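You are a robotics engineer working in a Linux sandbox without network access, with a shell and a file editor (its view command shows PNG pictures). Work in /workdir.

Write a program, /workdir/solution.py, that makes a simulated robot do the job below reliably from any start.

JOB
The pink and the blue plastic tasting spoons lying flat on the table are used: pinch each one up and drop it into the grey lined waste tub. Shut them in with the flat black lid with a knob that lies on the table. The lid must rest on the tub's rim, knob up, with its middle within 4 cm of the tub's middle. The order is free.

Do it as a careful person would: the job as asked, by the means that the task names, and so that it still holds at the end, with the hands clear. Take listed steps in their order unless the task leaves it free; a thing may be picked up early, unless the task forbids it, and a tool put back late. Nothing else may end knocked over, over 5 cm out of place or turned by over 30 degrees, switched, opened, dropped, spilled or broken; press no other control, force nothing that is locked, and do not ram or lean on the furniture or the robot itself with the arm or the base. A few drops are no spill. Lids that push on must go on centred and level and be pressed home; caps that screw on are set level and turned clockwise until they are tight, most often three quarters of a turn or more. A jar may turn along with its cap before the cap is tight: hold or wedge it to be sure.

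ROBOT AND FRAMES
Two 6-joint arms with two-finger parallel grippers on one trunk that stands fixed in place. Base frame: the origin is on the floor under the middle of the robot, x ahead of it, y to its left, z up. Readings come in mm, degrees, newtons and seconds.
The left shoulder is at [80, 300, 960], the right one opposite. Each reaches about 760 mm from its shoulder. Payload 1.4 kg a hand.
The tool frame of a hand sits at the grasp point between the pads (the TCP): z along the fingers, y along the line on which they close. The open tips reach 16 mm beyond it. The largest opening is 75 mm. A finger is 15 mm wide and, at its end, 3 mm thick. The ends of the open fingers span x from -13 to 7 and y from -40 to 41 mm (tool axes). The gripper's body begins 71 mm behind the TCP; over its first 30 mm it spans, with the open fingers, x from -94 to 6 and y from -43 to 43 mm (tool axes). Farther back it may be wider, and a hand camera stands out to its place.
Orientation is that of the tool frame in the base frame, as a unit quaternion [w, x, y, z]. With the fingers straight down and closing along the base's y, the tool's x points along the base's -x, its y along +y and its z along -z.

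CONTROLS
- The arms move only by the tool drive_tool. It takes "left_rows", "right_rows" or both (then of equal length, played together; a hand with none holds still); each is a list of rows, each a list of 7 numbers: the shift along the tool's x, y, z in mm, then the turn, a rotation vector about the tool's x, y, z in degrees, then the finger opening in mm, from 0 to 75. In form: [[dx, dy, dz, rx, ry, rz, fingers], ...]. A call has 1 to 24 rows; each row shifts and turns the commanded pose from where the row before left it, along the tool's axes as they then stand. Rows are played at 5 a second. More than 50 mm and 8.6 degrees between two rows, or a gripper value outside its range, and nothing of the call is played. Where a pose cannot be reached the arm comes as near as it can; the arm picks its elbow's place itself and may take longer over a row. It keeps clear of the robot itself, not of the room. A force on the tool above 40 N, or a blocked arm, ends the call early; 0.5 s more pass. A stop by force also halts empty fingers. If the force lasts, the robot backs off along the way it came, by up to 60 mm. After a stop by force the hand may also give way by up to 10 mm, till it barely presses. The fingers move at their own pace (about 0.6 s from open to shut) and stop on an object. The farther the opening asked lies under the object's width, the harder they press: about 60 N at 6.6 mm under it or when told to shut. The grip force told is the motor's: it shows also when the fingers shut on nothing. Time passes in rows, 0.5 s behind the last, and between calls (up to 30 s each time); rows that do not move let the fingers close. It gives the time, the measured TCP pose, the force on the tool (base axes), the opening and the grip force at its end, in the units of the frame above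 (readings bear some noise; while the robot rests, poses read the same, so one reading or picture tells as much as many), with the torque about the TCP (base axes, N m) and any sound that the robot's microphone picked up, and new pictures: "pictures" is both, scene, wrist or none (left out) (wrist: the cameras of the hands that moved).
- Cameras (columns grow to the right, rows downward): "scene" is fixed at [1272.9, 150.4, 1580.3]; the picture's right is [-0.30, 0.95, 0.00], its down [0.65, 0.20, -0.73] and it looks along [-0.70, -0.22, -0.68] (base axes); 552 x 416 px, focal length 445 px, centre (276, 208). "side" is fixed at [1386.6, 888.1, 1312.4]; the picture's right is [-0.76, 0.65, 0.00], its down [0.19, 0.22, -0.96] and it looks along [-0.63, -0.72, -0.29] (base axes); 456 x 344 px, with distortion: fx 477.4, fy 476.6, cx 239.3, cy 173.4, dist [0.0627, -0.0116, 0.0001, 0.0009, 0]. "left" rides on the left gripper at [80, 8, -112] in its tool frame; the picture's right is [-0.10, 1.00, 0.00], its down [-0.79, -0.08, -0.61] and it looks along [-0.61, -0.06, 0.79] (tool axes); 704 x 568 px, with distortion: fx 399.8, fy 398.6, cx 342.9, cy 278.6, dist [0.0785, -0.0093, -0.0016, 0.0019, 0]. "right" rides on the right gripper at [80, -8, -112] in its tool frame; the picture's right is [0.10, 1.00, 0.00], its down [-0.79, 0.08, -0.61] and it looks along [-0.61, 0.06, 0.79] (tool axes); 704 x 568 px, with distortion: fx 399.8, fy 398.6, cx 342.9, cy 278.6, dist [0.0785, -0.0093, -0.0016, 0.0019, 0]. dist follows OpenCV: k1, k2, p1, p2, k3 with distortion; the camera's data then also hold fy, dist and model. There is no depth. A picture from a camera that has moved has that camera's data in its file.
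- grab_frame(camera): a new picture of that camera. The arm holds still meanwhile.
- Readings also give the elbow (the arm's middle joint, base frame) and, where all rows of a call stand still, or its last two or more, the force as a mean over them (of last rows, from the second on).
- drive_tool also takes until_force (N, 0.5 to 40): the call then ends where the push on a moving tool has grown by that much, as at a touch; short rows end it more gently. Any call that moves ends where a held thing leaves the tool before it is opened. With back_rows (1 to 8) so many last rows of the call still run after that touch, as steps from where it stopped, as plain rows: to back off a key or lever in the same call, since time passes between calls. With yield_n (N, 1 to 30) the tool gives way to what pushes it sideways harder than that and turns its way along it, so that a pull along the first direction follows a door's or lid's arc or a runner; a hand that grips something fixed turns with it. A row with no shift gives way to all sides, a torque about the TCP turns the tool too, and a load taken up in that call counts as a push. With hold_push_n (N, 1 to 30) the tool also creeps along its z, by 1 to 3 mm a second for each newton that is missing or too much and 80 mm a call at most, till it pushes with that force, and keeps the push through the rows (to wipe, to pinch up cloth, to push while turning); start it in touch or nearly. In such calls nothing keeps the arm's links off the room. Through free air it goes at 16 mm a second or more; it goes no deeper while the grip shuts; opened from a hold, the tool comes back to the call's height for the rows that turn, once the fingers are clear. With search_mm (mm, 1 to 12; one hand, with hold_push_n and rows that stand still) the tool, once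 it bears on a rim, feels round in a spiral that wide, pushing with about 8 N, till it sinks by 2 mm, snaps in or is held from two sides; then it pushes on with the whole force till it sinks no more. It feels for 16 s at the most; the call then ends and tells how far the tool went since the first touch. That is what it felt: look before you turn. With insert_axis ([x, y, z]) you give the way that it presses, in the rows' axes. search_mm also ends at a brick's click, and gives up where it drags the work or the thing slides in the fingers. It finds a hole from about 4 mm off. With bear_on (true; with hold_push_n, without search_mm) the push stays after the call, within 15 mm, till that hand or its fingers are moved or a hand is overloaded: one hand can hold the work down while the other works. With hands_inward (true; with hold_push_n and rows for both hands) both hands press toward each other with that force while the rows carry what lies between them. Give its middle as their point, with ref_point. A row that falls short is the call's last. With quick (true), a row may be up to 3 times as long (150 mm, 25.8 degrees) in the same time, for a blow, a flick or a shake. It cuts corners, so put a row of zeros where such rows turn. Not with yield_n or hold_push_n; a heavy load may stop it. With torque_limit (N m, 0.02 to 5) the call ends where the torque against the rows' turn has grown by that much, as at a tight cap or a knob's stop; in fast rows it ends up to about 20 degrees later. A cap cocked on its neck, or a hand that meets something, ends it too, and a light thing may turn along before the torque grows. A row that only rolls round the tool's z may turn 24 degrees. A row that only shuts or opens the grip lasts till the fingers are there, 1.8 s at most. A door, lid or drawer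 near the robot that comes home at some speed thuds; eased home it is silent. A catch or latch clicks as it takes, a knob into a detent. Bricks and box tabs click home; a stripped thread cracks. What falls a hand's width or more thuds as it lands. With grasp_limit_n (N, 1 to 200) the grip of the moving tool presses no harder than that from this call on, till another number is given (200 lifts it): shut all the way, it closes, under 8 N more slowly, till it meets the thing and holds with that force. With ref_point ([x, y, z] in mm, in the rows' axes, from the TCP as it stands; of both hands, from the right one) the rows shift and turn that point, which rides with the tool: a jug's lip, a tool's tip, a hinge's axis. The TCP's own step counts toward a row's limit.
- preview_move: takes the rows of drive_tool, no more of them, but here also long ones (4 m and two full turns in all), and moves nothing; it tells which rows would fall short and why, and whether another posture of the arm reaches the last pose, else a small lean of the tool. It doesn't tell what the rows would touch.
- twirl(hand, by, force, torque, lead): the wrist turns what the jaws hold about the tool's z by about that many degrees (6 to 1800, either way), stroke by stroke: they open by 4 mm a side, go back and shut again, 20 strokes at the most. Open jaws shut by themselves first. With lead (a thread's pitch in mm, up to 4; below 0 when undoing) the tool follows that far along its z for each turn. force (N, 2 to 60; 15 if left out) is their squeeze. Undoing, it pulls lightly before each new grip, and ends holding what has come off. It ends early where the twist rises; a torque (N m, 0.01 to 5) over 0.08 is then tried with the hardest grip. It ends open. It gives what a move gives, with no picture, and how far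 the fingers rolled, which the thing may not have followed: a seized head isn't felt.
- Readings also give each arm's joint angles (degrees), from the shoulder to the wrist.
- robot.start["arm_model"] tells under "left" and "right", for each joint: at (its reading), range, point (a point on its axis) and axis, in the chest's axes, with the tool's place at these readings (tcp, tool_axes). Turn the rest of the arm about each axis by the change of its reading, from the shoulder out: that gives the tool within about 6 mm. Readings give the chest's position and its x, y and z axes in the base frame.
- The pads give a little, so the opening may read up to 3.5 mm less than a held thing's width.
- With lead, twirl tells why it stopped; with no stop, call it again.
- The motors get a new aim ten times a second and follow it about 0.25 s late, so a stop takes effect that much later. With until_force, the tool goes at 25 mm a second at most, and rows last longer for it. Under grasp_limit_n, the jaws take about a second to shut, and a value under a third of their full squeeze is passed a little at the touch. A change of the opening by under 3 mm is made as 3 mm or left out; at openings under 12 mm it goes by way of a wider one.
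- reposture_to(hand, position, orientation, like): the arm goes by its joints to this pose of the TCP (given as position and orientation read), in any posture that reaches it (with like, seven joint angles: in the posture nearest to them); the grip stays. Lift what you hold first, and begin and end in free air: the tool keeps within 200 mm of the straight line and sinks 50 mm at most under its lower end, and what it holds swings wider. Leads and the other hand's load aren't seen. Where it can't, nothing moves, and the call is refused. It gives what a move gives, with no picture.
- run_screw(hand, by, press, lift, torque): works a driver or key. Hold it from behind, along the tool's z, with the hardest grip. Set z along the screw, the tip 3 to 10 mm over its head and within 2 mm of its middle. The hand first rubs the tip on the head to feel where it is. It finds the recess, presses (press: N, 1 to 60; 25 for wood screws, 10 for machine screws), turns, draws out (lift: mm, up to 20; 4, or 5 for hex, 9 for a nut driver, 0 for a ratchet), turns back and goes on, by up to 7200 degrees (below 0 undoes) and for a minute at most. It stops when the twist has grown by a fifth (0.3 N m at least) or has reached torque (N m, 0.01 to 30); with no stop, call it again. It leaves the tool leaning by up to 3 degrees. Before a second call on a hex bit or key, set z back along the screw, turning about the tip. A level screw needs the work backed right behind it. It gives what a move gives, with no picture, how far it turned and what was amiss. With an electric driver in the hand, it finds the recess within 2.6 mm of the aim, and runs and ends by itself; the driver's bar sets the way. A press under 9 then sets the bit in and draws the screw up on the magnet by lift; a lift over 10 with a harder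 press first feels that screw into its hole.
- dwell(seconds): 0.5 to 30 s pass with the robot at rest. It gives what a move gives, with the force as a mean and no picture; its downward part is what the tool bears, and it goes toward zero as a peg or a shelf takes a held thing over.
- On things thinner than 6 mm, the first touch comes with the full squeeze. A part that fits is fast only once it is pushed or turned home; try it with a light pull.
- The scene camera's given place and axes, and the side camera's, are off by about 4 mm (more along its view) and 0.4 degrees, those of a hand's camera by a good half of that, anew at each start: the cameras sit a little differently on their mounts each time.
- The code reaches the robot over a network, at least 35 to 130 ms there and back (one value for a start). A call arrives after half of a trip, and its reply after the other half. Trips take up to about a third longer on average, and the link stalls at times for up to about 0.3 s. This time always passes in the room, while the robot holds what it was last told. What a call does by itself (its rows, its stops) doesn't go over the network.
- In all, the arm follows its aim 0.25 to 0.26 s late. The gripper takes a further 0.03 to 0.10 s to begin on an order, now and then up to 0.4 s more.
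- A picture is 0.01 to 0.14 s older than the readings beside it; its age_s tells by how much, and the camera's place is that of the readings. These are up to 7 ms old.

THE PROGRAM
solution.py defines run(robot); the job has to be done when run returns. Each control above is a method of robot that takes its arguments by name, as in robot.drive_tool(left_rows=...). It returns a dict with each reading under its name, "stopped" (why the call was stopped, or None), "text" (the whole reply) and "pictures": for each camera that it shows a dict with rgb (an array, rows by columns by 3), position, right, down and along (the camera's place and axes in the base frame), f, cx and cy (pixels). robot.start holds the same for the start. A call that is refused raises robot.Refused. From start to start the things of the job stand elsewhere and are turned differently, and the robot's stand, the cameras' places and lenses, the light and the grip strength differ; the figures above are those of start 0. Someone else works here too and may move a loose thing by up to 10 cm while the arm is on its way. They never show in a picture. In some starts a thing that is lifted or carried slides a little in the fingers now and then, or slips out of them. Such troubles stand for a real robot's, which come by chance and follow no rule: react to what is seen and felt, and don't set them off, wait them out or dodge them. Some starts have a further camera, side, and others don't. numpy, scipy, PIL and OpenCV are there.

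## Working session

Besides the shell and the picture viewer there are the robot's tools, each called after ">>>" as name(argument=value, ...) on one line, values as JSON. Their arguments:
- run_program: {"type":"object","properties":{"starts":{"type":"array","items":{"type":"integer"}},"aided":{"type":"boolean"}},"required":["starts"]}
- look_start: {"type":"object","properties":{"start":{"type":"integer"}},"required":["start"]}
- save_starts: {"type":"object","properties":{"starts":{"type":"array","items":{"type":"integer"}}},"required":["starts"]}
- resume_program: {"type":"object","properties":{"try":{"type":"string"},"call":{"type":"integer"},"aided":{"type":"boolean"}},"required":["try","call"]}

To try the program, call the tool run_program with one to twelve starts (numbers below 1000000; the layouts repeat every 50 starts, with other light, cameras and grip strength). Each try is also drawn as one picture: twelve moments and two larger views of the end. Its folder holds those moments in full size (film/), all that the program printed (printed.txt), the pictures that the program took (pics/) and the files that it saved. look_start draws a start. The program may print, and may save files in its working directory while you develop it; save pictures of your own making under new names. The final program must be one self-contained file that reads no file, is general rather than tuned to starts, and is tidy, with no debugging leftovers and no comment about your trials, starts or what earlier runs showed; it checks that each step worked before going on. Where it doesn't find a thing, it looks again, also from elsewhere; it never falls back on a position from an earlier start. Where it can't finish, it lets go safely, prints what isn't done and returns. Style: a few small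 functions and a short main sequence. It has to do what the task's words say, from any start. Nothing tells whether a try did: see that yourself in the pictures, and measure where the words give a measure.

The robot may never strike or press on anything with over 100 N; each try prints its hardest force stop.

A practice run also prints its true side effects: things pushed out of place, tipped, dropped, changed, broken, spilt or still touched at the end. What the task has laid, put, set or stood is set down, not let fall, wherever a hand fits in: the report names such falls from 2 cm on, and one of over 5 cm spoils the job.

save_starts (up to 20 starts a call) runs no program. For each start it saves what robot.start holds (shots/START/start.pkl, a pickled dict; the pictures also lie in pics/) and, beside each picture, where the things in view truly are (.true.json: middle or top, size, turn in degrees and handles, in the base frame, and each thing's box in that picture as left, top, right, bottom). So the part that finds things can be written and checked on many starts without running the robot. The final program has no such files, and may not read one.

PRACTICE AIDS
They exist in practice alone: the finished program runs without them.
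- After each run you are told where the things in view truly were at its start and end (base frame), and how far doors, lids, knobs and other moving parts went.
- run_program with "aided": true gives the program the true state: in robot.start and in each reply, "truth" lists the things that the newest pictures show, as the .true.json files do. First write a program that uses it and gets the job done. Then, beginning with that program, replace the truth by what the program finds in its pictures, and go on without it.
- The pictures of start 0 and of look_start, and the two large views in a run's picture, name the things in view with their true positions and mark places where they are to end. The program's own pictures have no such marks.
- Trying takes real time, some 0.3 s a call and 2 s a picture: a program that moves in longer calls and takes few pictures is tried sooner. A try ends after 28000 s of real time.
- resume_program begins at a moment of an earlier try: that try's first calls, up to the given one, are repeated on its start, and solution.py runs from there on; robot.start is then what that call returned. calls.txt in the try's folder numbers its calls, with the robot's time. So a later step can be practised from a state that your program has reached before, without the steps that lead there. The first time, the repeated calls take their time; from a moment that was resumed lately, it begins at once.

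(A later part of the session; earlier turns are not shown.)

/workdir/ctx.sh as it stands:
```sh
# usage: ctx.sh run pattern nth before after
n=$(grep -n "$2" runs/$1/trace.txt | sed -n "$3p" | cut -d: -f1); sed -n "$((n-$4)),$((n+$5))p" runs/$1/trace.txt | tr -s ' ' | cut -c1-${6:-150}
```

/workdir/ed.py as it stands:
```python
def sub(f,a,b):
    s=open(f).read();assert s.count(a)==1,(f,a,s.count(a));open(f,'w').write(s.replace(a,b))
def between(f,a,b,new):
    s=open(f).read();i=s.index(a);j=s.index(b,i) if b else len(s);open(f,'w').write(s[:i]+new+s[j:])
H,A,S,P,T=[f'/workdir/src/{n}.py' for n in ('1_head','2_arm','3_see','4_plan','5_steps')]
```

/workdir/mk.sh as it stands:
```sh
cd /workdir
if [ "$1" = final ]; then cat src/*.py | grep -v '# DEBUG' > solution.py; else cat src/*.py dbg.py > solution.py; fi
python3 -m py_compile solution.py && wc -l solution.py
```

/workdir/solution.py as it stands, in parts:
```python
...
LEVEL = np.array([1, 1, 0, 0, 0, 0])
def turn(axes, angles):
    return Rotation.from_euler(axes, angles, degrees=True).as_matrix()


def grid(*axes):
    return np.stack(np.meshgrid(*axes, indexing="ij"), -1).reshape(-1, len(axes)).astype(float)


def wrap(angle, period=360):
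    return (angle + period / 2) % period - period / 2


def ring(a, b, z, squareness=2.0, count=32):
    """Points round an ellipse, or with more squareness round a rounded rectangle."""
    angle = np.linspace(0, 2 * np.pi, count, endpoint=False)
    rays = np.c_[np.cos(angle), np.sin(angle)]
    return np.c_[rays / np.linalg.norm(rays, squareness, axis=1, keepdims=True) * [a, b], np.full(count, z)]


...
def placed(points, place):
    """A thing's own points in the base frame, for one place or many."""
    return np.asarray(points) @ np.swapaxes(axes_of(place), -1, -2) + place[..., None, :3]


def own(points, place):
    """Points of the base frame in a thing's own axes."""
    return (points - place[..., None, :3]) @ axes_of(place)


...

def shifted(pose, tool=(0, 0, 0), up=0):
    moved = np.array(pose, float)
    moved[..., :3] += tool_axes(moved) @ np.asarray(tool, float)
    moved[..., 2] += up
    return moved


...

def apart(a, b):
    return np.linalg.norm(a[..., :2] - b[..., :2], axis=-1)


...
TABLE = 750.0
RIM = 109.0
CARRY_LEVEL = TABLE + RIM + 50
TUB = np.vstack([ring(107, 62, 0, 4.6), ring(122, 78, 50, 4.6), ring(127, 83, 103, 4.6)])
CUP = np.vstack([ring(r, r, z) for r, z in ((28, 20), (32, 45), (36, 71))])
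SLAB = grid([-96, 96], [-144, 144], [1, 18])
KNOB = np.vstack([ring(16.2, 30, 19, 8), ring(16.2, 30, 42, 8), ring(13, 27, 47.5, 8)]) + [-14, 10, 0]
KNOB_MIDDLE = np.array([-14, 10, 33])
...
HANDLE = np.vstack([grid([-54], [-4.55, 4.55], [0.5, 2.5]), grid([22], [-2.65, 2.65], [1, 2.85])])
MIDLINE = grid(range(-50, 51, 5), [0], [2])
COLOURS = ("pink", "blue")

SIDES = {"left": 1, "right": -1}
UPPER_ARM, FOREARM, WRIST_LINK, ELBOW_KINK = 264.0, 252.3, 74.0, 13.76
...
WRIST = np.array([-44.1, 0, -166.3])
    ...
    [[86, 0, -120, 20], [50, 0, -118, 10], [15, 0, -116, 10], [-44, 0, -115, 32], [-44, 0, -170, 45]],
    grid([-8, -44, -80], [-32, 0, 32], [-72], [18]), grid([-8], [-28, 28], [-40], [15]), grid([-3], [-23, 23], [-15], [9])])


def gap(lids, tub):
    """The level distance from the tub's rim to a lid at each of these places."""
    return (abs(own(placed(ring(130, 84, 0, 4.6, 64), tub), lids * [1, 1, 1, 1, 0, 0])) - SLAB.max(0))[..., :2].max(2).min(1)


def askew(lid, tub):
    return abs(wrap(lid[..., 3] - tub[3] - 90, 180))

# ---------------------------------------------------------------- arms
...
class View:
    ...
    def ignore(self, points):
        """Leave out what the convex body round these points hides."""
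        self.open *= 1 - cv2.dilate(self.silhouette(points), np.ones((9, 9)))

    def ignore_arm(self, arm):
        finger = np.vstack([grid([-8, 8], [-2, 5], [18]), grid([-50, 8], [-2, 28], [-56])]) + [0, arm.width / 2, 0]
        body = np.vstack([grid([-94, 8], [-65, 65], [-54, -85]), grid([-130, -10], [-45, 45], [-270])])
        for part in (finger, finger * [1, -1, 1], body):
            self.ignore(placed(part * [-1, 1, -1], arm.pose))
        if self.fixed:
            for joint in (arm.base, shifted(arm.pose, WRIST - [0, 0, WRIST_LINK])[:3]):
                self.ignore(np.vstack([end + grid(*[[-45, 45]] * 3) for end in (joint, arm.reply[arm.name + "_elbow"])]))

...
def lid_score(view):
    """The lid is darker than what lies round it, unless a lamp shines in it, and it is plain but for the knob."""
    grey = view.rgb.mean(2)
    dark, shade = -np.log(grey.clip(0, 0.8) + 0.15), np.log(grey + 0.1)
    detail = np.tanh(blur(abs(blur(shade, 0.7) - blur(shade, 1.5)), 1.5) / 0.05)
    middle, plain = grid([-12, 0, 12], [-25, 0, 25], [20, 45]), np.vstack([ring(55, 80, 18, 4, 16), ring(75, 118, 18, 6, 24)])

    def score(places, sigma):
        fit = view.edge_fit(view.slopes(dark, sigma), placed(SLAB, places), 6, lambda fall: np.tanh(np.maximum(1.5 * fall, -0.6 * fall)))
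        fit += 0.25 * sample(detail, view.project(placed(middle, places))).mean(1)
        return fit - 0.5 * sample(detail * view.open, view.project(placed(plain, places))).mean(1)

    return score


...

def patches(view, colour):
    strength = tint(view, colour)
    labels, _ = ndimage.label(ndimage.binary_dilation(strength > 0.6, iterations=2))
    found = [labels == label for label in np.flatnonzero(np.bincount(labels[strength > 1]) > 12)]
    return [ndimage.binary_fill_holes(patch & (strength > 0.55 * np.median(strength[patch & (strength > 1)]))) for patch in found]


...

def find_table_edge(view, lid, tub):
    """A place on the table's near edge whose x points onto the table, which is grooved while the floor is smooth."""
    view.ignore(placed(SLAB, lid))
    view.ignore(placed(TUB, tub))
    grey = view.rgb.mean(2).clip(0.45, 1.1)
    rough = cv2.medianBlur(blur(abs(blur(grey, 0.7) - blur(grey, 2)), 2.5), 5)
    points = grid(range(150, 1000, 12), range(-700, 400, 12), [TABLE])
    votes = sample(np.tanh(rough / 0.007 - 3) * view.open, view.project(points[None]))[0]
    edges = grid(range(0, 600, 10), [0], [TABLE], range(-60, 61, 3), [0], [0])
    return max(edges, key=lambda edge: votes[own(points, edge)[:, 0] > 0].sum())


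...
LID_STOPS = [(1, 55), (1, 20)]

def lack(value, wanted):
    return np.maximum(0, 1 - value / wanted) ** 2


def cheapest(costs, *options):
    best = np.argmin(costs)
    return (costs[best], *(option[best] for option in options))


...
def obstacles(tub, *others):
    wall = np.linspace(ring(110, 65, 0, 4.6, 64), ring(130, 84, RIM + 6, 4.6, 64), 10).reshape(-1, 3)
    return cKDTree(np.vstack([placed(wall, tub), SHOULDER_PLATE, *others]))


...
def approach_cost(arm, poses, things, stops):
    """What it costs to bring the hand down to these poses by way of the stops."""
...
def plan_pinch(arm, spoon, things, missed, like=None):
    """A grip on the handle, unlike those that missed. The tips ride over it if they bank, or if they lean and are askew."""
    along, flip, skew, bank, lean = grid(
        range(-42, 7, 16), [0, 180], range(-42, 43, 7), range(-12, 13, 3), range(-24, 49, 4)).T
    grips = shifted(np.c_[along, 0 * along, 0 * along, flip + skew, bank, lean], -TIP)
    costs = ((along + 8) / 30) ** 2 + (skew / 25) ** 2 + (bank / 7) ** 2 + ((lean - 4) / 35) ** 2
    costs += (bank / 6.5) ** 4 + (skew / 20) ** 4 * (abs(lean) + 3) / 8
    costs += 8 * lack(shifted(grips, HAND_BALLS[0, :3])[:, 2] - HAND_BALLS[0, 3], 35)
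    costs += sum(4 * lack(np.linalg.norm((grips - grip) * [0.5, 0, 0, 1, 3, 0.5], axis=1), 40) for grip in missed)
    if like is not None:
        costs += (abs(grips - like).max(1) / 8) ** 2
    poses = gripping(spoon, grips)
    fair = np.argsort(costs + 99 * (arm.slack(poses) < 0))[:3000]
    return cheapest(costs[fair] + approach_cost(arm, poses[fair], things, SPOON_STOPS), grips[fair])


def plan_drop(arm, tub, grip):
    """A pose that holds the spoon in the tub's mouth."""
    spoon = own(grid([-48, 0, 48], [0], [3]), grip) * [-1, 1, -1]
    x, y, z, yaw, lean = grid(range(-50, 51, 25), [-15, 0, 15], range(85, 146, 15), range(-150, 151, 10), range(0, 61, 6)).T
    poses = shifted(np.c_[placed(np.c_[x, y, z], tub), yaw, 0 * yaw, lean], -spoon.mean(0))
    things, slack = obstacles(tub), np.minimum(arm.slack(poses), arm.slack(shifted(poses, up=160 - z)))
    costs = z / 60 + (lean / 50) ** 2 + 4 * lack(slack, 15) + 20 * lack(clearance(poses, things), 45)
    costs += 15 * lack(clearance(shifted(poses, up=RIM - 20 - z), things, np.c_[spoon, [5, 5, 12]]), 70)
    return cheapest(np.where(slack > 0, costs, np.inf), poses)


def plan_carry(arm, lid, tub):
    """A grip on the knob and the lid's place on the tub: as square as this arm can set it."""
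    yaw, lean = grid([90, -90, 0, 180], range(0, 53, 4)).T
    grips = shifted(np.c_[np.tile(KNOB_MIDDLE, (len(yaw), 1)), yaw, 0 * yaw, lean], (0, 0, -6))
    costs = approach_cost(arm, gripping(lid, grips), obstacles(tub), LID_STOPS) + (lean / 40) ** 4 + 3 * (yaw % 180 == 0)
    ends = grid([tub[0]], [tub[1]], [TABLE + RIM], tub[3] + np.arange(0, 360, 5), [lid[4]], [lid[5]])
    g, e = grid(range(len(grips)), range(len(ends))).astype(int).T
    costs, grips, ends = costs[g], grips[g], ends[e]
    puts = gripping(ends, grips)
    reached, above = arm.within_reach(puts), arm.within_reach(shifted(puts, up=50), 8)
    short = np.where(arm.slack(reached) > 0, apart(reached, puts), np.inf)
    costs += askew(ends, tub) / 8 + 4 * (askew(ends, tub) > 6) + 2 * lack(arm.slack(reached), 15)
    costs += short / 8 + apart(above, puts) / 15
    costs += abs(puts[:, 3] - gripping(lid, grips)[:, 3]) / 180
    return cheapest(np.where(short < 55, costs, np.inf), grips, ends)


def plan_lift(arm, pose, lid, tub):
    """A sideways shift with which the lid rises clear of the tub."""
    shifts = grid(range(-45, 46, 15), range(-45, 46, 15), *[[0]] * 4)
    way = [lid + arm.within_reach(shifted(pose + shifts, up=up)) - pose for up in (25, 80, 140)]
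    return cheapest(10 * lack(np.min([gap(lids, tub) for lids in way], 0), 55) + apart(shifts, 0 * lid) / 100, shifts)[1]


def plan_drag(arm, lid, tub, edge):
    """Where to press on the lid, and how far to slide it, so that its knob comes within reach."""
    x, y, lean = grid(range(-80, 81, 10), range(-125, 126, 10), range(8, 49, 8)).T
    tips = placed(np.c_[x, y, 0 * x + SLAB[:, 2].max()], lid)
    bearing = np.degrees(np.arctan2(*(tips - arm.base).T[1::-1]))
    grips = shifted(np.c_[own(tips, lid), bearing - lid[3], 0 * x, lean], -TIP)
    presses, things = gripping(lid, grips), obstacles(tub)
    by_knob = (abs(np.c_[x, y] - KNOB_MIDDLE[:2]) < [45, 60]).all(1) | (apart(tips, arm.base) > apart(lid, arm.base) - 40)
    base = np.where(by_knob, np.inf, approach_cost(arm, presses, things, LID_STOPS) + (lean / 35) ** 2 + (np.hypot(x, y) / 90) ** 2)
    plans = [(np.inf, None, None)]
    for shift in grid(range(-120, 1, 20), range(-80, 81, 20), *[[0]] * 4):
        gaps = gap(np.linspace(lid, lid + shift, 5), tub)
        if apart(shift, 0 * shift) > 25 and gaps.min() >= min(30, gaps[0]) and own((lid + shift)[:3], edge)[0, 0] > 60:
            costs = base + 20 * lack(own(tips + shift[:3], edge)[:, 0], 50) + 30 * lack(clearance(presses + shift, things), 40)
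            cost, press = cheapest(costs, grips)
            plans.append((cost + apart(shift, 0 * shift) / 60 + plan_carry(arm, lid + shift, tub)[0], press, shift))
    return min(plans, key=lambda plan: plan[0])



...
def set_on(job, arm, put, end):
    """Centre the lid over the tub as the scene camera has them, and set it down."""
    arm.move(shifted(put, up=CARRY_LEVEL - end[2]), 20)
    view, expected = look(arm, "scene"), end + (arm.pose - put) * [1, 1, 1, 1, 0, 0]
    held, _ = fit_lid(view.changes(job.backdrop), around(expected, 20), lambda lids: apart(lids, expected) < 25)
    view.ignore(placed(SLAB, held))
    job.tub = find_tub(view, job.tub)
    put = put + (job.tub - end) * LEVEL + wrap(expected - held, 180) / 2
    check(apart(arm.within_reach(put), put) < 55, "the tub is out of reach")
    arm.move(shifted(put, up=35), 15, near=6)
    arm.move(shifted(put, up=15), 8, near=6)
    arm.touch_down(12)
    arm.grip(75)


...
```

```bash
cd /workdir && cat > e60.py <<'E'
from ed import *
# head
sub(H,'''def grid(*axes):
''','''def grid(*axes):
    """All combinations of the values, one to a row."""
''')
sub(H,'''def shifted(pose, tool=(0, 0, 0), up=0):
''','''def shifted(pose, tool=(0, 0, 0), up=0):
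    """The pose moved along the tool's axes, and upward."""
''')
sub(H,'''def apart(a, b):
''','''def apart(a, b):
    """The level distance."""
''')
sub(H,'''CARRY_LEVEL = TABLE + RIM + 50
TUB =''','''CARRY_LEVEL = TABLE + RIM + 50
COLOURS = ("pink", "blue")

# In each thing's own axes, from its underside: tub, cup, lid (slab and knob) and spoon (bowl and handle).
TUB =''')
sub(H,'''[0], [2])
COLOURS = ("pink", "blue")

SIDES''','''[0], [2])

# The arms, and the plate on which they stand.
SIDES''')
sub(H,'''    grid([-8, -44, -80], [-32, 0, 32], [-72], [18]), grid([-8], [-28, 28], [-40], [15]), grid([-3], [-23, 23], [-15], [9])])''',
'''    grid([-8, -44, -80], [-32, 0, 32], [-72], [18]),
    grid([-8], [-28, 28], [-40], [15]),
    grid([-3], [-23, 23], [-15], [9])])''')
sub(H,'''    return (abs(own(placed(ring(130, 84, 0, 4.6, 64), tub), lids * [1, 1, 1, 1, 0, 0])) - SLAB.max(0))[..., :2].max(2).min(1)''',
'''    rim = own(placed(ring(130, 84, 0, 4.6, 64), tub), lids * [1, 1, 1, 1, 0, 0])
    return (abs(rim) - SLAB.max(0))[..., :2].max(2).min(1)''')
sub(H,'''    return abs(wrap(lid[..., 3] - tub[3] - 90, 180))
''','''    """The angle between the long sides of lid and tub."""
    return abs(wrap(lid[..., 3] - tub[3] - 90, 180))
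''')
# seeing
sub(S,'''            for joint in (arm.base, shifted(arm.pose, WRIST - [0, 0, WRIST_LINK])[:3]):
                self.ignore(np.vstack([end + grid(*[[-45, 45]] * 3) for end in (joint, arm.reply[arm.name + "_elbow"])]))''',
'''            elbow, cube = arm.reply[arm.name + "_elbow"], grid([-45, 45], [-45, 45], [-45, 45])
            for joint in (arm.base, shifted(arm.pose, WRIST - [0, 0, WRIST_LINK])[:3]):
                self.ignore(np.vstack([cube + joint, cube + elbow]))''')
sub(S,'''    middle, plain = grid([-12, 0, 12], [-25, 0, 25], [20, 45]), np.vstack([ring(55, 80, 18, 4, 16), ring(75, 118, 18, 6, 24)])''',
'''    middle = grid([-12, 0, 12], [-25, 0, 25], [20, 45])
    plain = np.vstack([ring(55, 80, 18, 4, 16), ring(75, 118, 18, 6, 24)])''')
sub(S,'''placed(SLAB, places), 6, lambda fall''','''placed(SLAB, places), 6,
                            lambda fall''')
sub(S,'''def patches(view, colour):
''','''def patches(view, colour):
    """Masks of the patches of that colour, each cut off at about half its own strength."""
''')
sub(S,'''    return [ndimage.binary_fill_holes(patch & (strength > 0.55 * np.median(strength[patch & (strength > 1)]))) for patch in found]''',
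'''    cuts = [0.55 * np.median(strength[patch & (strength > 1)]) for patch in found]
    return [ndimage.binary_fill_holes(patch & (strength > cut)) for patch, cut in zip(found, cuts)]''')
sub(S,'''def find_table_edge(view, lid, tub):
    """A place on the table's near edge whose x points onto the table, which is grooved while the floor is smooth."""''','''def find_table_edge(view, lid, tub):
    """A place on the table's near edge, its x pointing inward. The table is grooved and the floor is smooth."""''')
# planning
sub(P,'''A grip on the handle, unlike those that missed. The tips ride over it if they bank, or if they lean and are askew.''',
'''A grip on the handle, unlike those that missed. Tips that bank, or that lean and are askew, ride over it.''')
sub(P,'''def lack(value, wanted):
''','''def lack(value, wanted):
    """A cost that is 0 where the value is as large as wanted, and 1 where it is zero."""
''')
sub(P,'''lean = grid(range(-50, 51, 25), [-15''','''lean = grid(
        range(-50, 51, 25), [-15''')
sub(P,'''obstacles(tub), LID_STOPS) + (lean / 40) ** 4''','''obstacles(tub), LID_STOPS)
    costs += (lean / 40) ** 4''')
sub(P,'''    return cheapest(10 * lack(np.min([gap(lids, tub) for lids in way], 0), 55) + apart(shifts, 0 * lid) / 100, shifts)[1]''',
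'''    costs = 10 * lack(np.min([gap(lids, tub) for lids in way], 0), 55) + np.linalg.norm(shifts, axis=1) / 100
    return shifts[np.argmin(costs)]''')
sub(P,'''    by_knob = (abs(np.c_[x, y] - KNOB_MIDDLE[:2]) < [45, 60]).all(1) | (apart(tips, arm.base) > apart(lid, arm.base) - 40)
    base = np.where(by_knob, np.inf, approach_cost(arm, presses, things, LID_STOPS) + (lean / 35) ** 2 + (np.hypot(x, y) / 90) ** 2)
''','''    base = approach_cost(arm, presses, things, LID_STOPS) + (lean / 35) ** 2 + (np.hypot(x, y) / 90) ** 2
    by_knob = (abs(np.c_[x, y] - KNOB_MIDDLE[:2]) < [45, 60]).all(1)
    base[by_knob | (apart(tips, arm.base) > apart(lid, arm.base) - 40)] = np.inf
''')
sub(P,'''        if apart(shift, 0 * shift) > 25''','''        if np.linalg.norm(shift) > 25''')
sub(P,'''edge)[:, 0], 50) + 30 * lack''','''edge)[:, 0], 50)
            costs += 30 * lack''')
# steps
sub(T,'''as the scene camera has them, and set it down."""''','''as the scene camera has them, and set it down. The hand creeps outward as it sinks."""''')
sub(T,'''Centre the lid over the tub as the scene camera has them, and set it down. The hand creeps outward as it sinks.''','''Centre the lid over the tub by the scene camera, and set it down. The soft wrist creeps outward on landing.''')
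sub(T,'''    put = put + (job.tub - end) * LEVEL + wrap(expected - held, 180) / 2
''','''    put = put + (job.tub - end) * LEVEL + wrap(expected - held, 180) / 2
    put[:3] -= 8 * turn("Z", put[3])[:, 0]
''')
for f in (H,A,S,P,T):
    s=open(f).read().strip('\n')+'\n'
    open(f,'w').write(s+('\n\n' if f!=T else ''))
E
python3 e60.py && sh mk.sh final && awk 'length>120 {print FNR": "length": "$0}' solution.py; grep -n -B3 '^# -----' solution.py | cut -c1-80 | head -40; sh mk.sh
```

```text
920 solution.py
24-        raise Trouble(complaint)
25-
26-
27:# ---------------------------------------------------------------- geometry
--
100-    return np.linalg.norm(a[..., :2] - b[..., :2], axis=-1)
101-
102-
103:# ---------------------------------------------------------------- shapes
--
148-    return abs(wrap(lid[..., 3] - tub[3] - 90, 180))
149-
150-
151:# ---------------------------------------------------------------- arms
--
289-        self.swing_to(46, 360, TRAVEL_HEIGHT, 10)
290-
291-
292:# ---------------------------------------------------------------- seeing
--
579-    return [np.array([x, y, TABLE, 0, 0, 0]) for x, y, _ in spots if np.hypo
580-
581-
582:# ---------------------------------------------------------------- planning
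--
700-    return min(plans, key=lambda plan: plan[0])
701-
702-
703:# ---------------------------------------------------------------- steps
972 solution.py
```

>>> run_program(starts=[150,157,160,163,165,171,176,152,162,174], aided=true)

```text
start 150: the program ran to its end; ended at 255 s after 169 calls; force stops 0; side effects: none; picture: runs/022_start150/film.png
truly, at the start (base frame, mm): tasting spoon middle [345.0, 124.0, 752.0], turned 44.0 degrees; lined waste tub middle [507.0, -75.0, 810.0], turned 45.0 degrees; tasting spoon middle [477.0, 272.0, 752.0], turned 26.0 degrees; chocolate hopper lid middle [771.0, -293.0, 774.0], turned -23.0 degrees; blue striped paper cup middle [364.0, 350.0, 786.0], turned 105.0 degrees; pink striped paper cup middle [293.0, 421.0, 786.0], turned 55.0 degrees; tasting spoon middle [433.0, 496.0, 752.0], turned -40.0 degrees; paper cup middle [223.0, 491.0, 786.0], turned 5.0 degrees; green striped paper cup middle [301.0, 569.0, 786.0], turned -155.0 degrees; paper cup middle [156.0, 566.0, 786.0], turned -45.0 degrees; paper cup middle [233.0, 643.0, 786.0], turned 155.0 degrees; small white ice cream cup middle [788.0, 414.0, 804.0], turned -100.0 degrees
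truly, at the end (base frame, mm): lined waste tub middle [507.0, -75.0, 810.0], turned 45.0 degrees; tasting spoon middle [516.0, -105.0, 759.0], turned 10.0 degrees; chocolate hopper lid middle [505.0, -71.0, 884.0], turned -41.0 degrees; green striped paper cup middle [301.0, 569.0, 786.0], turned -155.0 degrees; paper cup middle [223.0, 491.0, 786.0], turned 5.0 degrees; paper cup middle [233.0, 643.0, 786.0], turned 155.0 degrees; pink striped paper cup middle [293.0, 421.0, 786.0], turned 55.0 degrees; paper cup middle [156.0, 566.0, 786.0], turned -45.0 degrees; tasting spoon middle [433.0, 496.0, 752.0], turned -40.0 degrees; blue striped paper cup middle [364.0, 350.0, 786.0], turned 105.0 degrees; serving tray middle [392.0, 746.0, 758.0], turned -43.0 degrees
truly, parts that move: kitchen scale tare button slides from 0 (shut) to 2 (open) mm: -0 at the start, -0 to -0 on the way, -0 at the end
Pinch pink left [-10.   0.   0.   4.] 7.0
Pinch blue left [-10.   0.   0.   4.] 6.5
Drag [inf  8.] [ -77.3   -8.3   32.2 -335.5   -0.    40. ] [-60. -20.]
Carry right 5 [ 0.  0. 44.] 5
Knob right 59.8 [ 0.8  1.5 -0.3] 0.8
Done: both spoons are in the tub and the lid is on it.
calls 170

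start 157: the program ran to its end; ended at 310 s after 201 calls; force stops 0; side effects: none; picture: runs/022_start157/film.png
truly, at the start (base frame, mm): tasting spoon middle [255.0, 147.0, 752.0], turned -150.0 degrees; lined waste tub middle [552.0, -21.0, 810.0], turned 45.0 degrees; tasting spoon middle [461.0, 198.0, 752.0], turned -144.0 degrees; chocolate hopper lid middle [742.0, -188.0, 774.0], turned 51.0 degrees; blue striped paper cup middle [293.0, 350.0, 786.0], turned 105.0 degrees; tasting spoon middle [362.0, 496.0, 752.0], turned -40.0 degrees; pink striped paper cup middle [223.0, 421.0, 786.0], turned 55.0 degrees; paper cup middle [152.0, 491.0, 786.0], turned 5.0 degrees; green striped paper cup middle [230.0, 569.0, 786.0], turned -155.0 degrees; small white ice cream cup middle [718.0, 414.0, 804.0], turned -100.0 degrees; paper cup middle [85.0, 566.0, 786.0], turned -45.0 degrees; paper cup middle [163.0, 643.0, 786.0], turned 155.0 degrees
truly, at the end (base frame, mm): tasting spoon middle [579.0, -34.0, 756.0], turned -174.0 degrees; lined waste tub middle [552.0, -21.0, 810.0], turned 45.0 degrees; tasting spoon middle [584.0, -26.0, 760.0], turned -174.0 degrees; chocolate hopper lid middle [546.0, -25.0, 884.0], turned 134.0 degrees; green striped paper cup middle [230.0, 569.0, 786.0], turned -155.0 degrees; tasting spoon middle [362.0, 496.0, 752.0], turned -40.0 degrees; pink striped paper cup middle [223.0, 421.0, 786.0], turned 55.0 degrees; paper cup middle [152.0, 491.0, 786.0], turned 5.0 degrees; paper cup middle [163.0, 643.0, 786.0], turned 155.0 degrees; blue striped paper cup middle [293.0, 350.0, 786.0], turned 105.0 degrees; serving tray middle [322.0, 746.0, 758.0], turned -43.0 degrees; paper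 cup middle [85.0, 566.0, 786.0], turned -45.0 degrees; sponge middle [445.0, 912.0, 766.0]
truly, parts that move: kitchen scale tare button slides from 0 (shut) to 2 (open) mm: -0 at the start, -0 to -0 on the way, -0 at the end
Pinch pink left [-10. 180.   0.  -8.] 6.4
Pinch blue left [-10. 180.   0.   4.] 6.6
Drag [inf 13.] [-64.4  59.   33.2 -41.8  -0.   32. ] [-20. -80.]
Drag [11.  4.] [-63.2  30.   33.2 -57.4  -0.   32. ] [-60. -60.]
Carry right 1 [-90.  -0.  32.] 0
Knob right 31.8 [ 3.4 -1.5  0.4] 0.87
Done: both spoons are in the tub and the lid is on it.
calls 202

start 160: the program ran to its end; ended at 238 s after 160 calls; force stops 0; side effects: none; picture: runs/022_start160/film.png
truly, at the start (base frame, mm): tasting spoon middle [458.0, 166.0, 752.0], turned -26.0 degrees; lined waste tub middle [493.0, 22.0, 810.0], turned 0.0 degrees; tasting spoon middle [659.0, 195.0, 752.0], turned 108.0 degrees; chocolate hopper lid middle [584.0, -262.0, 774.0], turned -18.0 degrees; blue striped paper cup middle [705.0, 390.0, 786.0], turned 60.0 degrees; sundae bowl middle [490.0, -620.0, 773.0], turned -90.0 degrees; data lead plug middle [778.0, -315.0, 753.0], turned -165.0 degrees; paper cup middle [705.0, 590.0, 786.0], turned -40.0 degrees
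truly, at the end (base frame, mm): tasting spoon middle [451.0, 6.0, 756.0], turned -48.0 degrees; lined waste tub middle [493.0, 22.0, 810.0], turned 0.0 degrees; tasting spoon middle [490.0, 12.0, 756.0], turned 118.0 degrees; chocolate hopper lid middle [496.0, 34.0, 884.0], turned -88.0 degrees; sundae bowl middle [490.0, -620.0, 773.0], turned -90.0 degrees; sundae bowl middle [490.0, -755.0, 773.0], turned -90.0 degrees; kitchen scale tare button middle [664.0, -695.0, 769.0], slid to -0.0 (shut 0.0, open 2.0)
truly, parts that move: kitchen scale tare button slides from 0 (shut) to 2 (open) mm: -0 at the start, -0 to -0 on the way, -0 at the end
Pinch pink left [-42.   0.  -3.  40.] 7.9
Pinch blue left [  6. 194.   6.  40.] 4.9
Trouble: the blue spoon is not in the left hand
Pinch blue left [  6. 187.   0.  44.] 5.6
Carry right 1 [90.  0. 36.] 0
Knob right 32.0 [ 3.8 -0.1  3.2] 0.89
Done: both spoons are in the tub and the lid is on it.
calls 161

start 163: the program ran to its end; ended at 315 s after 199 calls; force stops 0; side effects: none; picture: runs/022_start163/film.png
truly, at the start (base frame, mm): tasting spoon middle [277.0, 64.0, 752.0], turned -95.0 degrees; lined waste tub middle [552.0, -20.0, 810.0], turned 45.0 degrees; tasting spoon middle [354.0, 261.0, 752.0], turned -160.0 degrees; chocolate hopper lid middle [756.0, -264.0, 774.0], turned -14.0 degrees; blue striped paper cup middle [329.0, 385.0, 786.0], turned 105.0 degrees; tasting spoon middle [397.0, 532.0, 752.0], turned -40.0 degrees; green striped paper cup middle [265.0, 605.0, 786.0], turned -155.0 degrees; small white ice cream cup middle [753.0, 449.0, 804.0], turned -100.0 degrees; paper cup middle [120.0, 601.0, 786.0], turned -45.0 degrees; paper cup middle [198.0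, 679.0, 786.0], turned 155.0 degrees
truly, at the end (base frame, mm): tasting spoon middle [537.0, -41.0, 756.0], turned 2.0 degrees; lined waste tub middle [553.0, -20.0, 810.0], turned 45.0 degrees; tasting spoon middle [545.0, -73.0, 760.0], turned -119.0 degrees; chocolate hopper lid middle [550.0, -25.0, 884.0], turned -47.0 degrees; green striped paper cup middle [265.0, 605.0, 786.0], turned -155.0 degrees; pink striped paper cup middle [258.0, 456.0, 786.0], turned 55.0 degrees; paper cup middle [187.0, 527.0, 786.0], turned 5.0 degrees; tasting spoon middle [397.0, 532.0, 752.0], turned -40.0 degrees; paper cup middle [198.0, 679.0, 786.0], turned 155.0 degrees; blue striped paper cup middle [329.0, 385.0, 786.0], turned 105.0 degrees; paper cup middle [120.0, 601.0, 786.0], turned -45.0 degrees; serving tray middle [357.0, 781.0, 758.0], turned -43.0 degrees
Pinch pink left [-10.   0.   0.   4.] 6.5
Pinch blue left [-10. 180.   0.   4.] 6.8
Carry right 13 [ 0.  0. 52.] 20
Knob right 60.0 [-4.8  0.1  2.4] 0.81
Trouble: the lid is not in the right hand
Carry right 12 [ 0.  0. 48.] 20
Knob right 60.0 [0.7 0.4 1.2] 0.81
Carry right 1 [90.  0. 32.] 0
Knob right 31.7 [1.3 2.1 2.9] 0.56
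Done: both spoons are in the tub and the lid is on it.
calls 200

start 165: the program ran to its end; ended at 273 s after 169 calls; force stops 0; side effects: none; picture: runs/022_start165/film.png
truly, at the start (base frame, mm): tasting spoon middle [282.0, 185.0, 752.0], turned -160.0 degrees; lined waste tub middle [457.0, -11.0, 810.0], turned 45.0 degrees; tasting spoon middle [576.0, 217.0, 752.0], turned -74.0 degrees; chocolate hopper lid middle [742.0, -178.0, 774.0], turned -147.0 degrees; blue striped paper cup middle [329.0, 385.0, 786.0], turned 105.0 degrees; pink striped paper cup middle [258.0, 456.0, 786.0], turned 55.0 degrees; tasting spoon middle [397.0, 532.0, 752.0], turned -40.0 degrees; paper cup middle [187.0, 527.0, 786.0], turned 5.0 degrees; green striped paper cup middle [265.0, 605.0, 786.0], turned -155.0 degrees; small white ice cream cup middle [753.0, 449.0, 804.0], turned -100.0 degrees; paper cup middle [120.0, 601.0, 786.0], turned -45.0 degrees
truly, at the end (base frame, mm): tasting spoon middle [472.0, -24.0, 756.0], turned 170.0 degrees; lined waste tub middle [457.0, -11.0, 810.0], turned 45.0 degrees; tasting spoon middle [449.0, -47.0, 758.0], turned 18.0 degrees; chocolate hopper lid middle [461.0, -28.0, 883.0], turned 136.0 degrees; green striped paper cup middle [265.0, 605.0, 786.0], turned -155.0 degrees; pink striped paper cup middle [258.0, 456.0, 786.0], turned 55.0 degrees; paper cup middle [187.0, 527.0, 786.0], turned 5.0 degrees; tasting spoon middle [397.0, 532.0, 752.0], turned -40.0 degrees; blue striped paper cup middle [329.0, 385.0, 786.0], turned 105.0 degrees; paper cup middle [120.0, 601.0, 786.0], turned -45.0 degrees
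Pinch pink left [-10. 180.   0.   0.] 6.6
Pinch blue left [-10.   0.   3.  16.] 6.6
Drag [inf  7.] [  37.5  -57.7   32.2 -200.1    0.    40. ] [-120.  -80.]
Trouble: the lid has been moved
Carry right 6 [180.   0.  48.] 5
Knob right 59.7 [ 1.2 -0.6  3.8] 0.83
Carry right 0 [-90.  -0.  16.] 0
Knob right 31.6 [5.9 1.9 6.5] 0.69
Done: both spoons are in the tub and the lid is on it.
calls 170

start 171: the program ran to its end; ended at 278 s after 188 calls; force stops 0; side effects: none; picture: runs/022_start171/film.png
truly, at the start (base frame, mm): tasting spoon middle [325.0, 124.0, 752.0], turned -143.0 degrees; lined waste tub middle [603.0, -7.0, 810.0], turned 45.0 degrees; tasting spoon middle [513.0, 182.0, 752.0], turned -81.0 degrees; chocolate hopper lid middle [736.0, -281.0, 774.0], turned -84.0 degrees; blue striped paper cup middle [329.0, 385.0, 786.0], turned 105.0 degrees; pink striped paper cup middle [258.0, 456.0, 786.0], turned 55.0 degrees; tasting spoon middle [397.0, 532.0, 752.0], turned -40.0 degrees; paper cup middle [187.0, 527.0, 786.0], turned 5.0 degrees; green striped paper cup middle [265.0, 605.0, 786.0], turned -155.0 degrees; small white ice cream cup middle [753.0, 449.0, 804.0], turned -100.0 degrees; paper cup middle [120.0, 601.0, 786.0], turned -45.0 degrees; paper cup middle [198.0, 679.0, 786.0], turned 155.0 degrees
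truly, at the end (base frame, mm): lined waste tub middle [603.0, -7.0, 810.0], turned 45.0 degrees; tasting spoon middle [569.0, -72.0, 756.0], turned 0.0 degrees; chocolate hopper lid middle [602.0, -15.0, 884.0], turned -46.0 degrees; green striped paper cup middle [265.0, 605.0, 786.0], turned -155.0 degrees; pink striped paper cup middle [258.0, 456.0, 786.0], turned 55.0 degrees; paper cup middle [187.0, 527.0, 786.0], turned 5.0 degrees; tasting spoon middle [397.0, 532.0, 752.0], turned -40.0 degrees; paper cup middle [198.0, 679.0, 786.0], turned 155.0 degrees; blue striped paper cup middle [329.0, 385.0, 786.0], turned 105.0 degrees; paper cup middle [120.0, 601.0, 786.0], turned -45.0 degrees; serving tray middle [357.0, 781.0, 758.0], turned -43.0 degrees
truly, parts that move: kitchen scale tare button slides from 0 (shut) to 2 (open) mm: -0 at the start, -0 to -0 on the way, -0 at the end
Pinch pink left [-10. 180.   0.   4.] 6.7
Trouble: the blue spoon is not in the left hand
Pinch blue left [  6. 187.  -6. -16.] 6.1
Carry right 4 [90.  0. 52.] 0
Knob right 31.6 [ 2.5 -0.3  3.7] 0.79
Done: both spoons are in the tub and the lid is on it.
calls 189

start 176: the program ran to its end; ended at 182 s after 117 calls; force stops 0; side effects: none; picture: runs/022_start176/film.png
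truly, at the start (base frame, mm): tasting spoon middle [482.0, 296.0, 752.0], turned -54.0 degrees; lined waste tub middle [483.0, 100.0, 810.0], turned 0.0 degrees; tasting spoon middle [596.0, 343.0, 752.0], turned -26.0 degrees; chocolate hopper lid middle [536.0, -239.0, 774.0], turned -169.0 degrees; sundae bowl middle [440.0, -570.0, 773.0], turned -90.0 degrees; blue striped paper cup middle [655.0, 440.0, 786.0], turned 60.0 degrees; data lead plug middle [728.0, -265.0, 753.0], turned -165.0 degrees; pink striped paper cup middle [655.0, 540.0, 786.0], turned 10.0 degrees; data lead plug middle [756.0, -452.0, 753.0], turned -140.0 degrees; sundae bowl middle [440.0, -705.0, 773.0], turned -90.0 degrees; paper cup middle [655.0, 640.0, 786.0], turned -40.0 degrees; kitchen scale middle [700.0, -590.0, 759.0], turned -90.0 degrees
truly, at the end (base frame, mm): tasting spoon middle [468.0, 106.0, 765.0], turned -14.0 degrees; lined waste tub middle [483.0, 100.0, 810.0], turned 0.0 degrees; tasting spoon middle [460.0, 75.0, 756.0], turned -21.0 degrees; chocolate hopper lid middle [466.0, 98.0, 883.0], turned -90.0 degrees; sundae bowl middle [440.0, -570.0, 773.0], turned -90.0 degrees; sundae bowl middle [440.0, -705.0, 773.0], turned -90.0 degrees; pink striped paper cup middle [655.0, 540.0, 786.0], turned 10.0 degrees; paper cup middle [655.0, 640.0, 786.0], turned -40.0 degrees; blue striped paper cup middle [655.0, 440.0, 786.0], turned 60.0 degrees; measuring jug middle [470.0, -910.0, 822.0], turned -70.0 degrees; dial middle [630.0, -770.0, 798.0], turned to 0.0 degrees (shut 0.0, open 355.0); kitchen timer middle [630.0, -770.0, 767.0], turned -90.0 degrees; kitchen scale middle [700.0, -590.0, 759.0], turned -90.0 degrees
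truly, parts that move: dial turns from 0 (shut) to 355 (open) degrees: 0 at the start, 0 to 0 on the way, 0 at the end; kitchen scale tare button slides from 0 (shut) to 2 (open) mm: -0 at the start, -0 to -0 on the way, -0 at the end
Pinch pink left [-10.   0.   0.  16.] 6.7
Pinch blue left [-10.   0.   3.  12.] 6.7
Carry right 3 [90.  0. 44.] 0
Knob right 31.7 [ 1.4 -1.   1.7] 0.86
Done: both spoons are in the tub and the lid is on it.
calls 118

start 152: the program ran to its end; ended at 177 s after 120 calls; force stops 0; side effects: none; picture: runs/022_start152/film.png
truly, at the start (base frame, mm): tasting spoon middle [369.0, 267.0, 752.0], turned 84.0 degrees; lined waste tub middle [426.0, 18.0, 810.0], turned 0.0 degrees; tasting spoon middle [634.0, 84.0, 752.0], turned 176.0 degrees; chocolate hopper lid middle [460.0, -351.0, 774.0], turned -128.0 degrees; blue striped paper cup middle [605.0, 390.0, 786.0], turned 60.0 degrees; pink striped paper cup middle [605.0, 490.0, 786.0], turned 10.0 degrees; data lead plug middle [678.0, -315.0, 753.0], turned -165.0 degrees; sundae bowl middle [390.0, -620.0, 773.0], turned -90.0 degrees; paper cup middle [605.0, 590.0, 786.0], turned -40.0 degrees; data lead plug middle [706.0, -502.0, 753.0], turned -140.0 degrees; kitchen scale middle [650.0, -640.0, 759.0], turned -90.0 degrees; green striped paper cup middle [715.0, 590.0, 786.0], turned 160.0 degrees; kitchen scale tare button middle [564.0, -695.0, 769.0], slid to -0.0 (shut 0.0, open 2.0)
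truly, at the end (base frame, mm): tasting spoon middle [409.0, -9.0, 756.0], turned -27.0 degrees; lined waste tub middle [426.0, 18.0, 810.0], turned 0.0 degrees; tasting spoon middle [419.0, 37.0, 765.0], turned 174.0 degrees; chocolate hopper lid middle [424.0, 26.0, 884.0], turned -90.0 degrees; sundae bowl middle [390.0, -620.0, 773.0], turned -90.0 degrees; sundae bowl middle [390.0, -755.0, 773.0], turned -90.0 degrees; kitchen scale tare button middle [564.0, -695.0, 769.0], slid to -0.0 (shut 0.0, open 2.0); blue striped paper cup middle [605.0, 390.0, 786.0], turned 60.0 degrees; kitchen scale middle [650.0, -640.0, 759.0], turned -90.0 degrees; dial middle [580.0, -820.0, 798.0], turned to 0.0 degrees (shut 0.0, open 355.0); kitchen timer middle [580.0, -820.0, 767.0], turned -90.0 degrees; measuring jug middle [420.0, -960.0, 822.0], turned -70.0 degrees
truly, parts that move: kitchen scale tare button slides from 0 (shut) to 2 (open) mm: -0 at the start, -0 to -0 on the way, -0 at the end; dial turns from 0 (shut) to 355 (open) degrees: 0 at the start, 0 to 0 on the way, 0 at the end
Pinch pink left [-10.   0.   0.   4.] 6.5
Pinch blue left [-42. 166.  -6.  40.] 8.1
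Carry right 0 [90.  0. 20.] 0
Knob right 31.7 [-2.7  3.  -2. ] 0.54
Done: both spoons are in the tub and the lid is on it.
calls 121

start 162: the program ran to its end; ended at 279 s after 182 calls; force stops 0; side effects: none; picture: runs/022_start162/film.png
truly, at the start (base frame, mm): tasting spoon middle [345.0, 156.0, 752.0], turned -177.0 degrees; lined waste tub middle [615.0, 120.0, 810.0], turned 45.0 degrees; tasting spoon middle [447.0, 285.0, 752.0], turned 123.0 degrees; chocolate hopper lid middle [774.0, -187.0, 774.0], turned -126.0 degrees; blue striped paper cup middle [329.0, 385.0, 786.0], turned 105.0 degrees; pink striped paper cup middle [258.0, 456.0, 786.0], turned 55.0 degrees; tasting spoon middle [397.0, 532.0, 752.0], turned -40.0 degrees; paper cup middle [187.0, 527.0, 786.0], turned 5.0 degrees; green striped paper cup middle [265.0, 605.0, 786.0], turned -155.0 degrees; small white ice cream cup middle [753.0, 449.0, 804.0], turned -100.0 degrees; paper cup middle [120.0, 601.0, 786.0], turned -45.0 degrees; paper cup middle [198.0, 679.0, 786.0], turned 155.0 degrees
truly, at the end (base frame, mm): tasting spoon middle [634.0, 105.0, 756.0], turned 179.0 degrees; lined waste tub middle [615.0, 120.0, 810.0], turned 45.0 degrees; tasting spoon middle [612.0, 120.0, 759.0], turned 155.0 degrees; chocolate hopper lid middle [599.0, 104.0, 883.0], turned -47.0 degrees; green striped paper cup middle [265.0, 605.0, 786.0], turned -155.0 degrees; pink striped paper cup middle [258.0, 456.0, 786.0], turned 55.0 degrees; paper cup middle [187.0, 527.0, 786.0], turned 5.0 degrees; tasting spoon middle [397.0, 532.0, 752.0], turned -40.0 degrees; blue striped paper cup middle [329.0, 385.0, 786.0], turned 105.0 degrees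; paper cup middle [198.0, 679.0, 786.0], turned 155.0 degrees; paper cup middle [120.0, 601.0, 786.0], turned -45.0 degrees; serving tray middle [357.0, 781.0, 758.0], turned -43.0 degrees
Pinch pink left [-10. 180.   0.   4.] 7.0
Trouble: the blue spoon is not where it was seen
Pinch blue left [-10. 180.   0.   4.] 7.0
Drag [inf 13.] [  65.6  -60.7   32.2 -225.7    0.    40. ] [-100.  -40.]
Carry right 9 [90.  0. 52.] 0
Knob right 31.7 [-0.3 -0.1  2.3] 0.98
Done: both spoons are in the tub and the lid is on it.
calls 183

start 174: the program ran to its end; ended at 211 s after 135 calls; force stops 0; side effects: none; picture: runs/022_start174/film.png
truly, at the start (base frame, mm): tasting spoon middle [296.0, 64.0, 752.0], turned -40.0 degrees; lined waste tub middle [635.0, 70.0, 810.0], turned 45.0 degrees; tasting spoon middle [455.0, 238.0, 752.0], turned -159.0 degrees; chocolate hopper lid middle [741.0, -284.0, 774.0], turned -81.0 degrees; blue striped paper cup middle [364.0, 350.0, 786.0], turned 105.0 degrees; pink striped paper cup middle [293.0, 421.0, 786.0], turned 55.0 degrees; tasting spoon middle [433.0, 496.0, 752.0], turned -40.0 degrees; paper cup middle [223.0, 491.0, 786.0], turned 5.0 degrees; green striped paper cup middle [301.0, 569.0, 786.0], turned -155.0 degrees; paper cup middle [156.0, 566.0, 786.0], turned -45.0 degrees; paper cup middle [233.0, 643.0, 786.0], turned 155.0 degrees; small white ice cream cup middle [788.0, 414.0, 804.0], turned -100.0 degrees
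truly, at the end (base frame, mm): tasting spoon middle [581.0, 24.0, 756.0], turned -62.0 degrees; lined waste tub middle [635.0, 70.0, 810.0], turned 45.0 degrees; tasting spoon middle [614.0, 26.0, 759.0], turned 165.0 degrees; chocolate hopper lid middle [630.0, 66.0, 884.0], turned -45.0 degrees; green striped paper cup middle [301.0, 569.0, 786.0], turned -155.0 degrees; paper cup middle [223.0, 491.0, 786.0], turned 5.0 degrees; paper cup middle [233.0, 643.0, 786.0], turned 155.0 degrees; pink striped paper cup middle [293.0, 421.0, 786.0], turned 55.0 degrees; paper cup middle [156.0, 566.0, 786.0], turned -45.0 degrees; tasting spoon middle [433.0, 496.0, 752.0], turned -40.0 degrees; blue striped paper cup middle [364.0, 350.0, 786.0], turned 105.0 degrees; serving tray middle [392.0, 746.0, 758.0], turned -43.0 degrees
Pinch pink left [-10.   0.   0.   4.] 6.0
Trouble: the blue spoon is not where it was seen
Pinch blue left [  6. 187.   3.  40.] 5.4
Carry right 6 [90.  0. 52.] 0
Knob right 31.7 [-1.9  0.   1.5] 0.91
Done: both spoons are in the tub and the lid is on it.
calls 136
```

```bash
cd /workdir; sh ctx.sh 022_start163 '# Knob' 1 3 16 170; echo ...; grep 'TRUE r lid\|# held\|# Carry' runs/022_start163/trace.txt | sed 's/.*TRUE r lid/lid/' | cut -c1-90; echo; echo 165; grep 'TRUE r lid\|# held\|# Carry\|# tub' runs/022_start165/trace.txt | sed 's/.*TRUE r lid/lid/' | tr -s ' ' | cut -c1-70 | tail -16; echo 171; sh ctx.sh 022_start171 'not in the left' 1 20 3 150
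```

```text
100 t=161 r n=6 [ 745.2 -259.1 785.9 -15.2 1.6 51.5] w=75.0 g=0 F=[-12.7, -1.3, 3.0] 
101 grab_frame right
102 t=163 r n=3 [ 747.4 -258.7 785.6 -14.8 1.5 52. ] w=60.0 g=55 F=[1.3, -0.2, 1.1] 
 # Knob right 60.0 [-4.8 0.1 2.4] 0.81
103 t=164 r n=3 [ 747.4 -258.6 786.5 -14.9 1.5 51.6] w=60.0 g=55 F=[-2.0, -0.3, -0.5] 
104 t=166 r n=3 [ 746.4 -258.9 786.2 -14.8 1.6 51.8] w=60.0 g=55 F=[6.0, 0.8, -1.6] 
105 t=167 r n=3 [ 745.3 -259. 787.4 -14.8 1.5 51.2] w=60.0 g=54 F=[1.5, 0.6, -3.0] 
106 t=168 r n=3 [ 742.4 -259.3 790. -15. 1.5 50.4] w=60.0 g=55 F=[7.3, 0.6, -3.6] 
107 t=170 r n=7 [ 732.5 -286.9 796.9 -14.5 0.6 48.4] w=60.0 g=55 F=[5.4, 1.7, -4.2] 
108 t=172 r n=5 [ 733.3 -290.5 800.9 -14.4 0.5 49.1] w=60.0 g=54 F=[11.1, 0.9, -5.1] 
109 t=174 r n=10 [ 723.4 -291.9 927.2 -14.5 1.9 54.6] w=0.0 g=40 F=[0.2, -0.5, 0.6] ['stopped in row 7 (right hand): the held thing left the tool; the commanded pose is n
 # Trouble: the lid is not in the right hand
110 t=176 r n=3 [ 723.2 -292. 931. -14.4 1.9 54.5] w=0.0 g=41 F=[-5.0, -0.7, -1.0] 
111 t=178 r n=7 [ 700.4 -288.2 965.8 -14.4 1.7 54.4] w=0.0 g=41 F=[14.9, -0.8, 2.6] 
112 t=182 r n=18 [ 309. -557.3 960.9 -46.5 -0.1 10.2] w=0.0 g=40 F=[3.2, -2.5, 0.6] 
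113 grab_frame scene TRUE r lid [725.0, -284.0, 774.0] -18.0 0;
 # tub [552.2 -24.1 750. 44.2 0. 0. ] 0.53 [0.53]
114 grab_frame scene
 # lid [ 723.5 -281.2 750. 342.2 0. 0. ] 0.94 [ 6. 12.1]
 # lid [567.4 -93.8 859. 74.1 0. 0. ] 0.34 [19.3 15.4]
...
lid [756.0, -264.0, 774.0] -14.0 0; TRUE spoon [397.0, 532.0, 752.0] -40.0 0;
  # Carry right 13 [ 0.  0. 52.] 20
lid [725.0, -284.0, 774.0] -18.0 0;
  # Carry right 12 [ 0.  0. 48.] 20
lid [555.0, -28.0, 925.0] -26.0 2;
  # held [ 3.9  1.6  0.  -1.3  0.   0. ]
lid [553.0, -18.0, 884.0] -26.0 3;
  # Carry right 1 [90.  0. 32.] 0
lid [548.0, -26.0, 930.0] -45.0 4;
  # held [ 7.3  0.1  0.  -2.5  0.   0. ]
lid [550.0, -25.0, 884.0] -47.0 3;

165
 # tub [454.5 -18.7 750. 44.3 0. 0. ] 0.63 [0.63]
 # tub [454.5 -18.9 750. 44.3 0. 0. ] 0.61 [0.61]
lid [684.0, -128.0, 774.0] -146.0 0;
 # tub [455.4 -18.2 750. 44.3 0. 0. ] 0.6 [0.6]
 # Carry right 6 [180. 0. 48.] 5
lid [442.0, -31.0, 921.0] 139.0 3;
 # tub [460.5 -13.6 750. 43.7 0. 0. ] 0.14 [0.09]
 # held [-7.5 -2.7 0. 1.8 0. 0. ]
lid [433.0, -17.0, 883.0] 137.0 3;
 # tub [459. -18.3 750. 45.6 0. 0. ] 0.25 [0.18]
 # Carry right 0 [-90. -0. 16.] 0
lid [452.0, -7.0, 926.0] 136.0 2;
 # tub [457.7 30.5 750. 149.6 0. 0. ] 0.12 [0.08]
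 # held [-2.3 -4.7 0. -1.6 0. 0. ]
lid [461.0, -28.0, 883.0] 136.0 3;
 # tub [448.7 -12.3 750. 45.6 0. 0. ] 0.27 [0.13]
171
64 t=101 l n=4 [427.9 219. 961.1 -80.9 -0.1 4. ] w=44.7 g=0 F=[2.3, 0.3, 1.8] 
65 t=103 l n=8 [505.9 193.8 831. -81. -0.3 3.9] w=44.7 g=0 F=[-4.8, 0.9, 0.8] 
66 grab_frame left
 # spoon blue 0.9 [505.8 191.6 751.5 282.2 -1.2 -4.5]
67 t=105 l n=4 [509.1 199. 804.8 -78.7 -0.4 3.7] w=44.7 g=0 F=[-1.5, -0.1, 1.3] 
68 grab_frame left
 # spoon blue 0.9 [507.3 191.8 752.1 282.4 -1.7 -4.9]
69 t=107 l n=4 [504.3 200.3 782.2 -77.3 -2.1 2.9] w=29.6 g=0 F=[-2.7, 0.5, 0.6] 
70 t=109 l n=5 [506.3 200.2 773.6 -77.3 -1.7 2.8] w=29.6 g=0 F=[-1.7, -0.3, 1.1] 
71 t=110 l n=4 [506.2 200.1 767.9 -77.3 -1.7 3. ] w=29.6 g=0 F=[-0.4, 0.0, 2.5] 
72 t=112 l n=4 [506.1 200.1 766. -77.3 -1.7 3. ] w=29.6 g=0 F=[0.4, -0.1, 3.5] 
73 t=113 l n=4 [506.1 200.1 765.9 -77.3 -1.7 3. ] w=29.9 g=0 F=[0.4, 0.2, 5.9] 
74 t=114 l n=4 [506.2 200.1 765.7 -77.3 -1.7 3. ] w=29.9 g=0 F=[-4.9, 1.8, 6.3] 
75 grab_frame left
76 t=116 l n=3 [503.7 200.1 765.7 -76.9 -2. 2.8] w=24.1 g=1 F=[1.0, -1.1, 7.5] 
77 t=117 l n=3 [502.5 200. 765.9 -76.9 -2.4 2.8] w=19.4 g=2 F=[-4.3, 1.8, 4.7] 
78 t=118 l n=3 [502.6 199.9 765.8 -76.9 -2.4 2.9] w=15.9 g=2 F=[-1.1, 0.0, 6.1] 
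79 t=119 l n=3 [502.3 199.7 765.9 -76.7 -2.4 2.7] w=8.4 g=2 F=[-3.7, 0.4, 5.1] 
80 t=121 l n=3 [503.6 199.4 765.7 -76.7 -2.2 2.8] w=15.4 g=1 F=[-3.4, 0.1, 5.0] 
81 t=122 l n=3 [503.4 199.1 765.7 -76.6 -2.2 2.9] w=0.0 g=36 F=[-1.1, -1.0, 5.1] 
 # Trouble: the blue spoon is not in the left hand
82 t=123 l n=3 [503.4 199.1 765.9 -76.6 -2.2 2.9] w=0.0 g=35 F=[0.0, -1.7, 2.9] 
83 t=125 l n=3 [503.4 199.3 766.2 -76.6 -2.2 2.9] w=0.0 g=35 F=[4.3, -2.4, 0.0] 
84 t=126 l n=3 [501.6 200.2 766.6 -76.6 -2.6 2.6] w=0.0 g=35 F=[1.2, -0.7, -0.5] 
```

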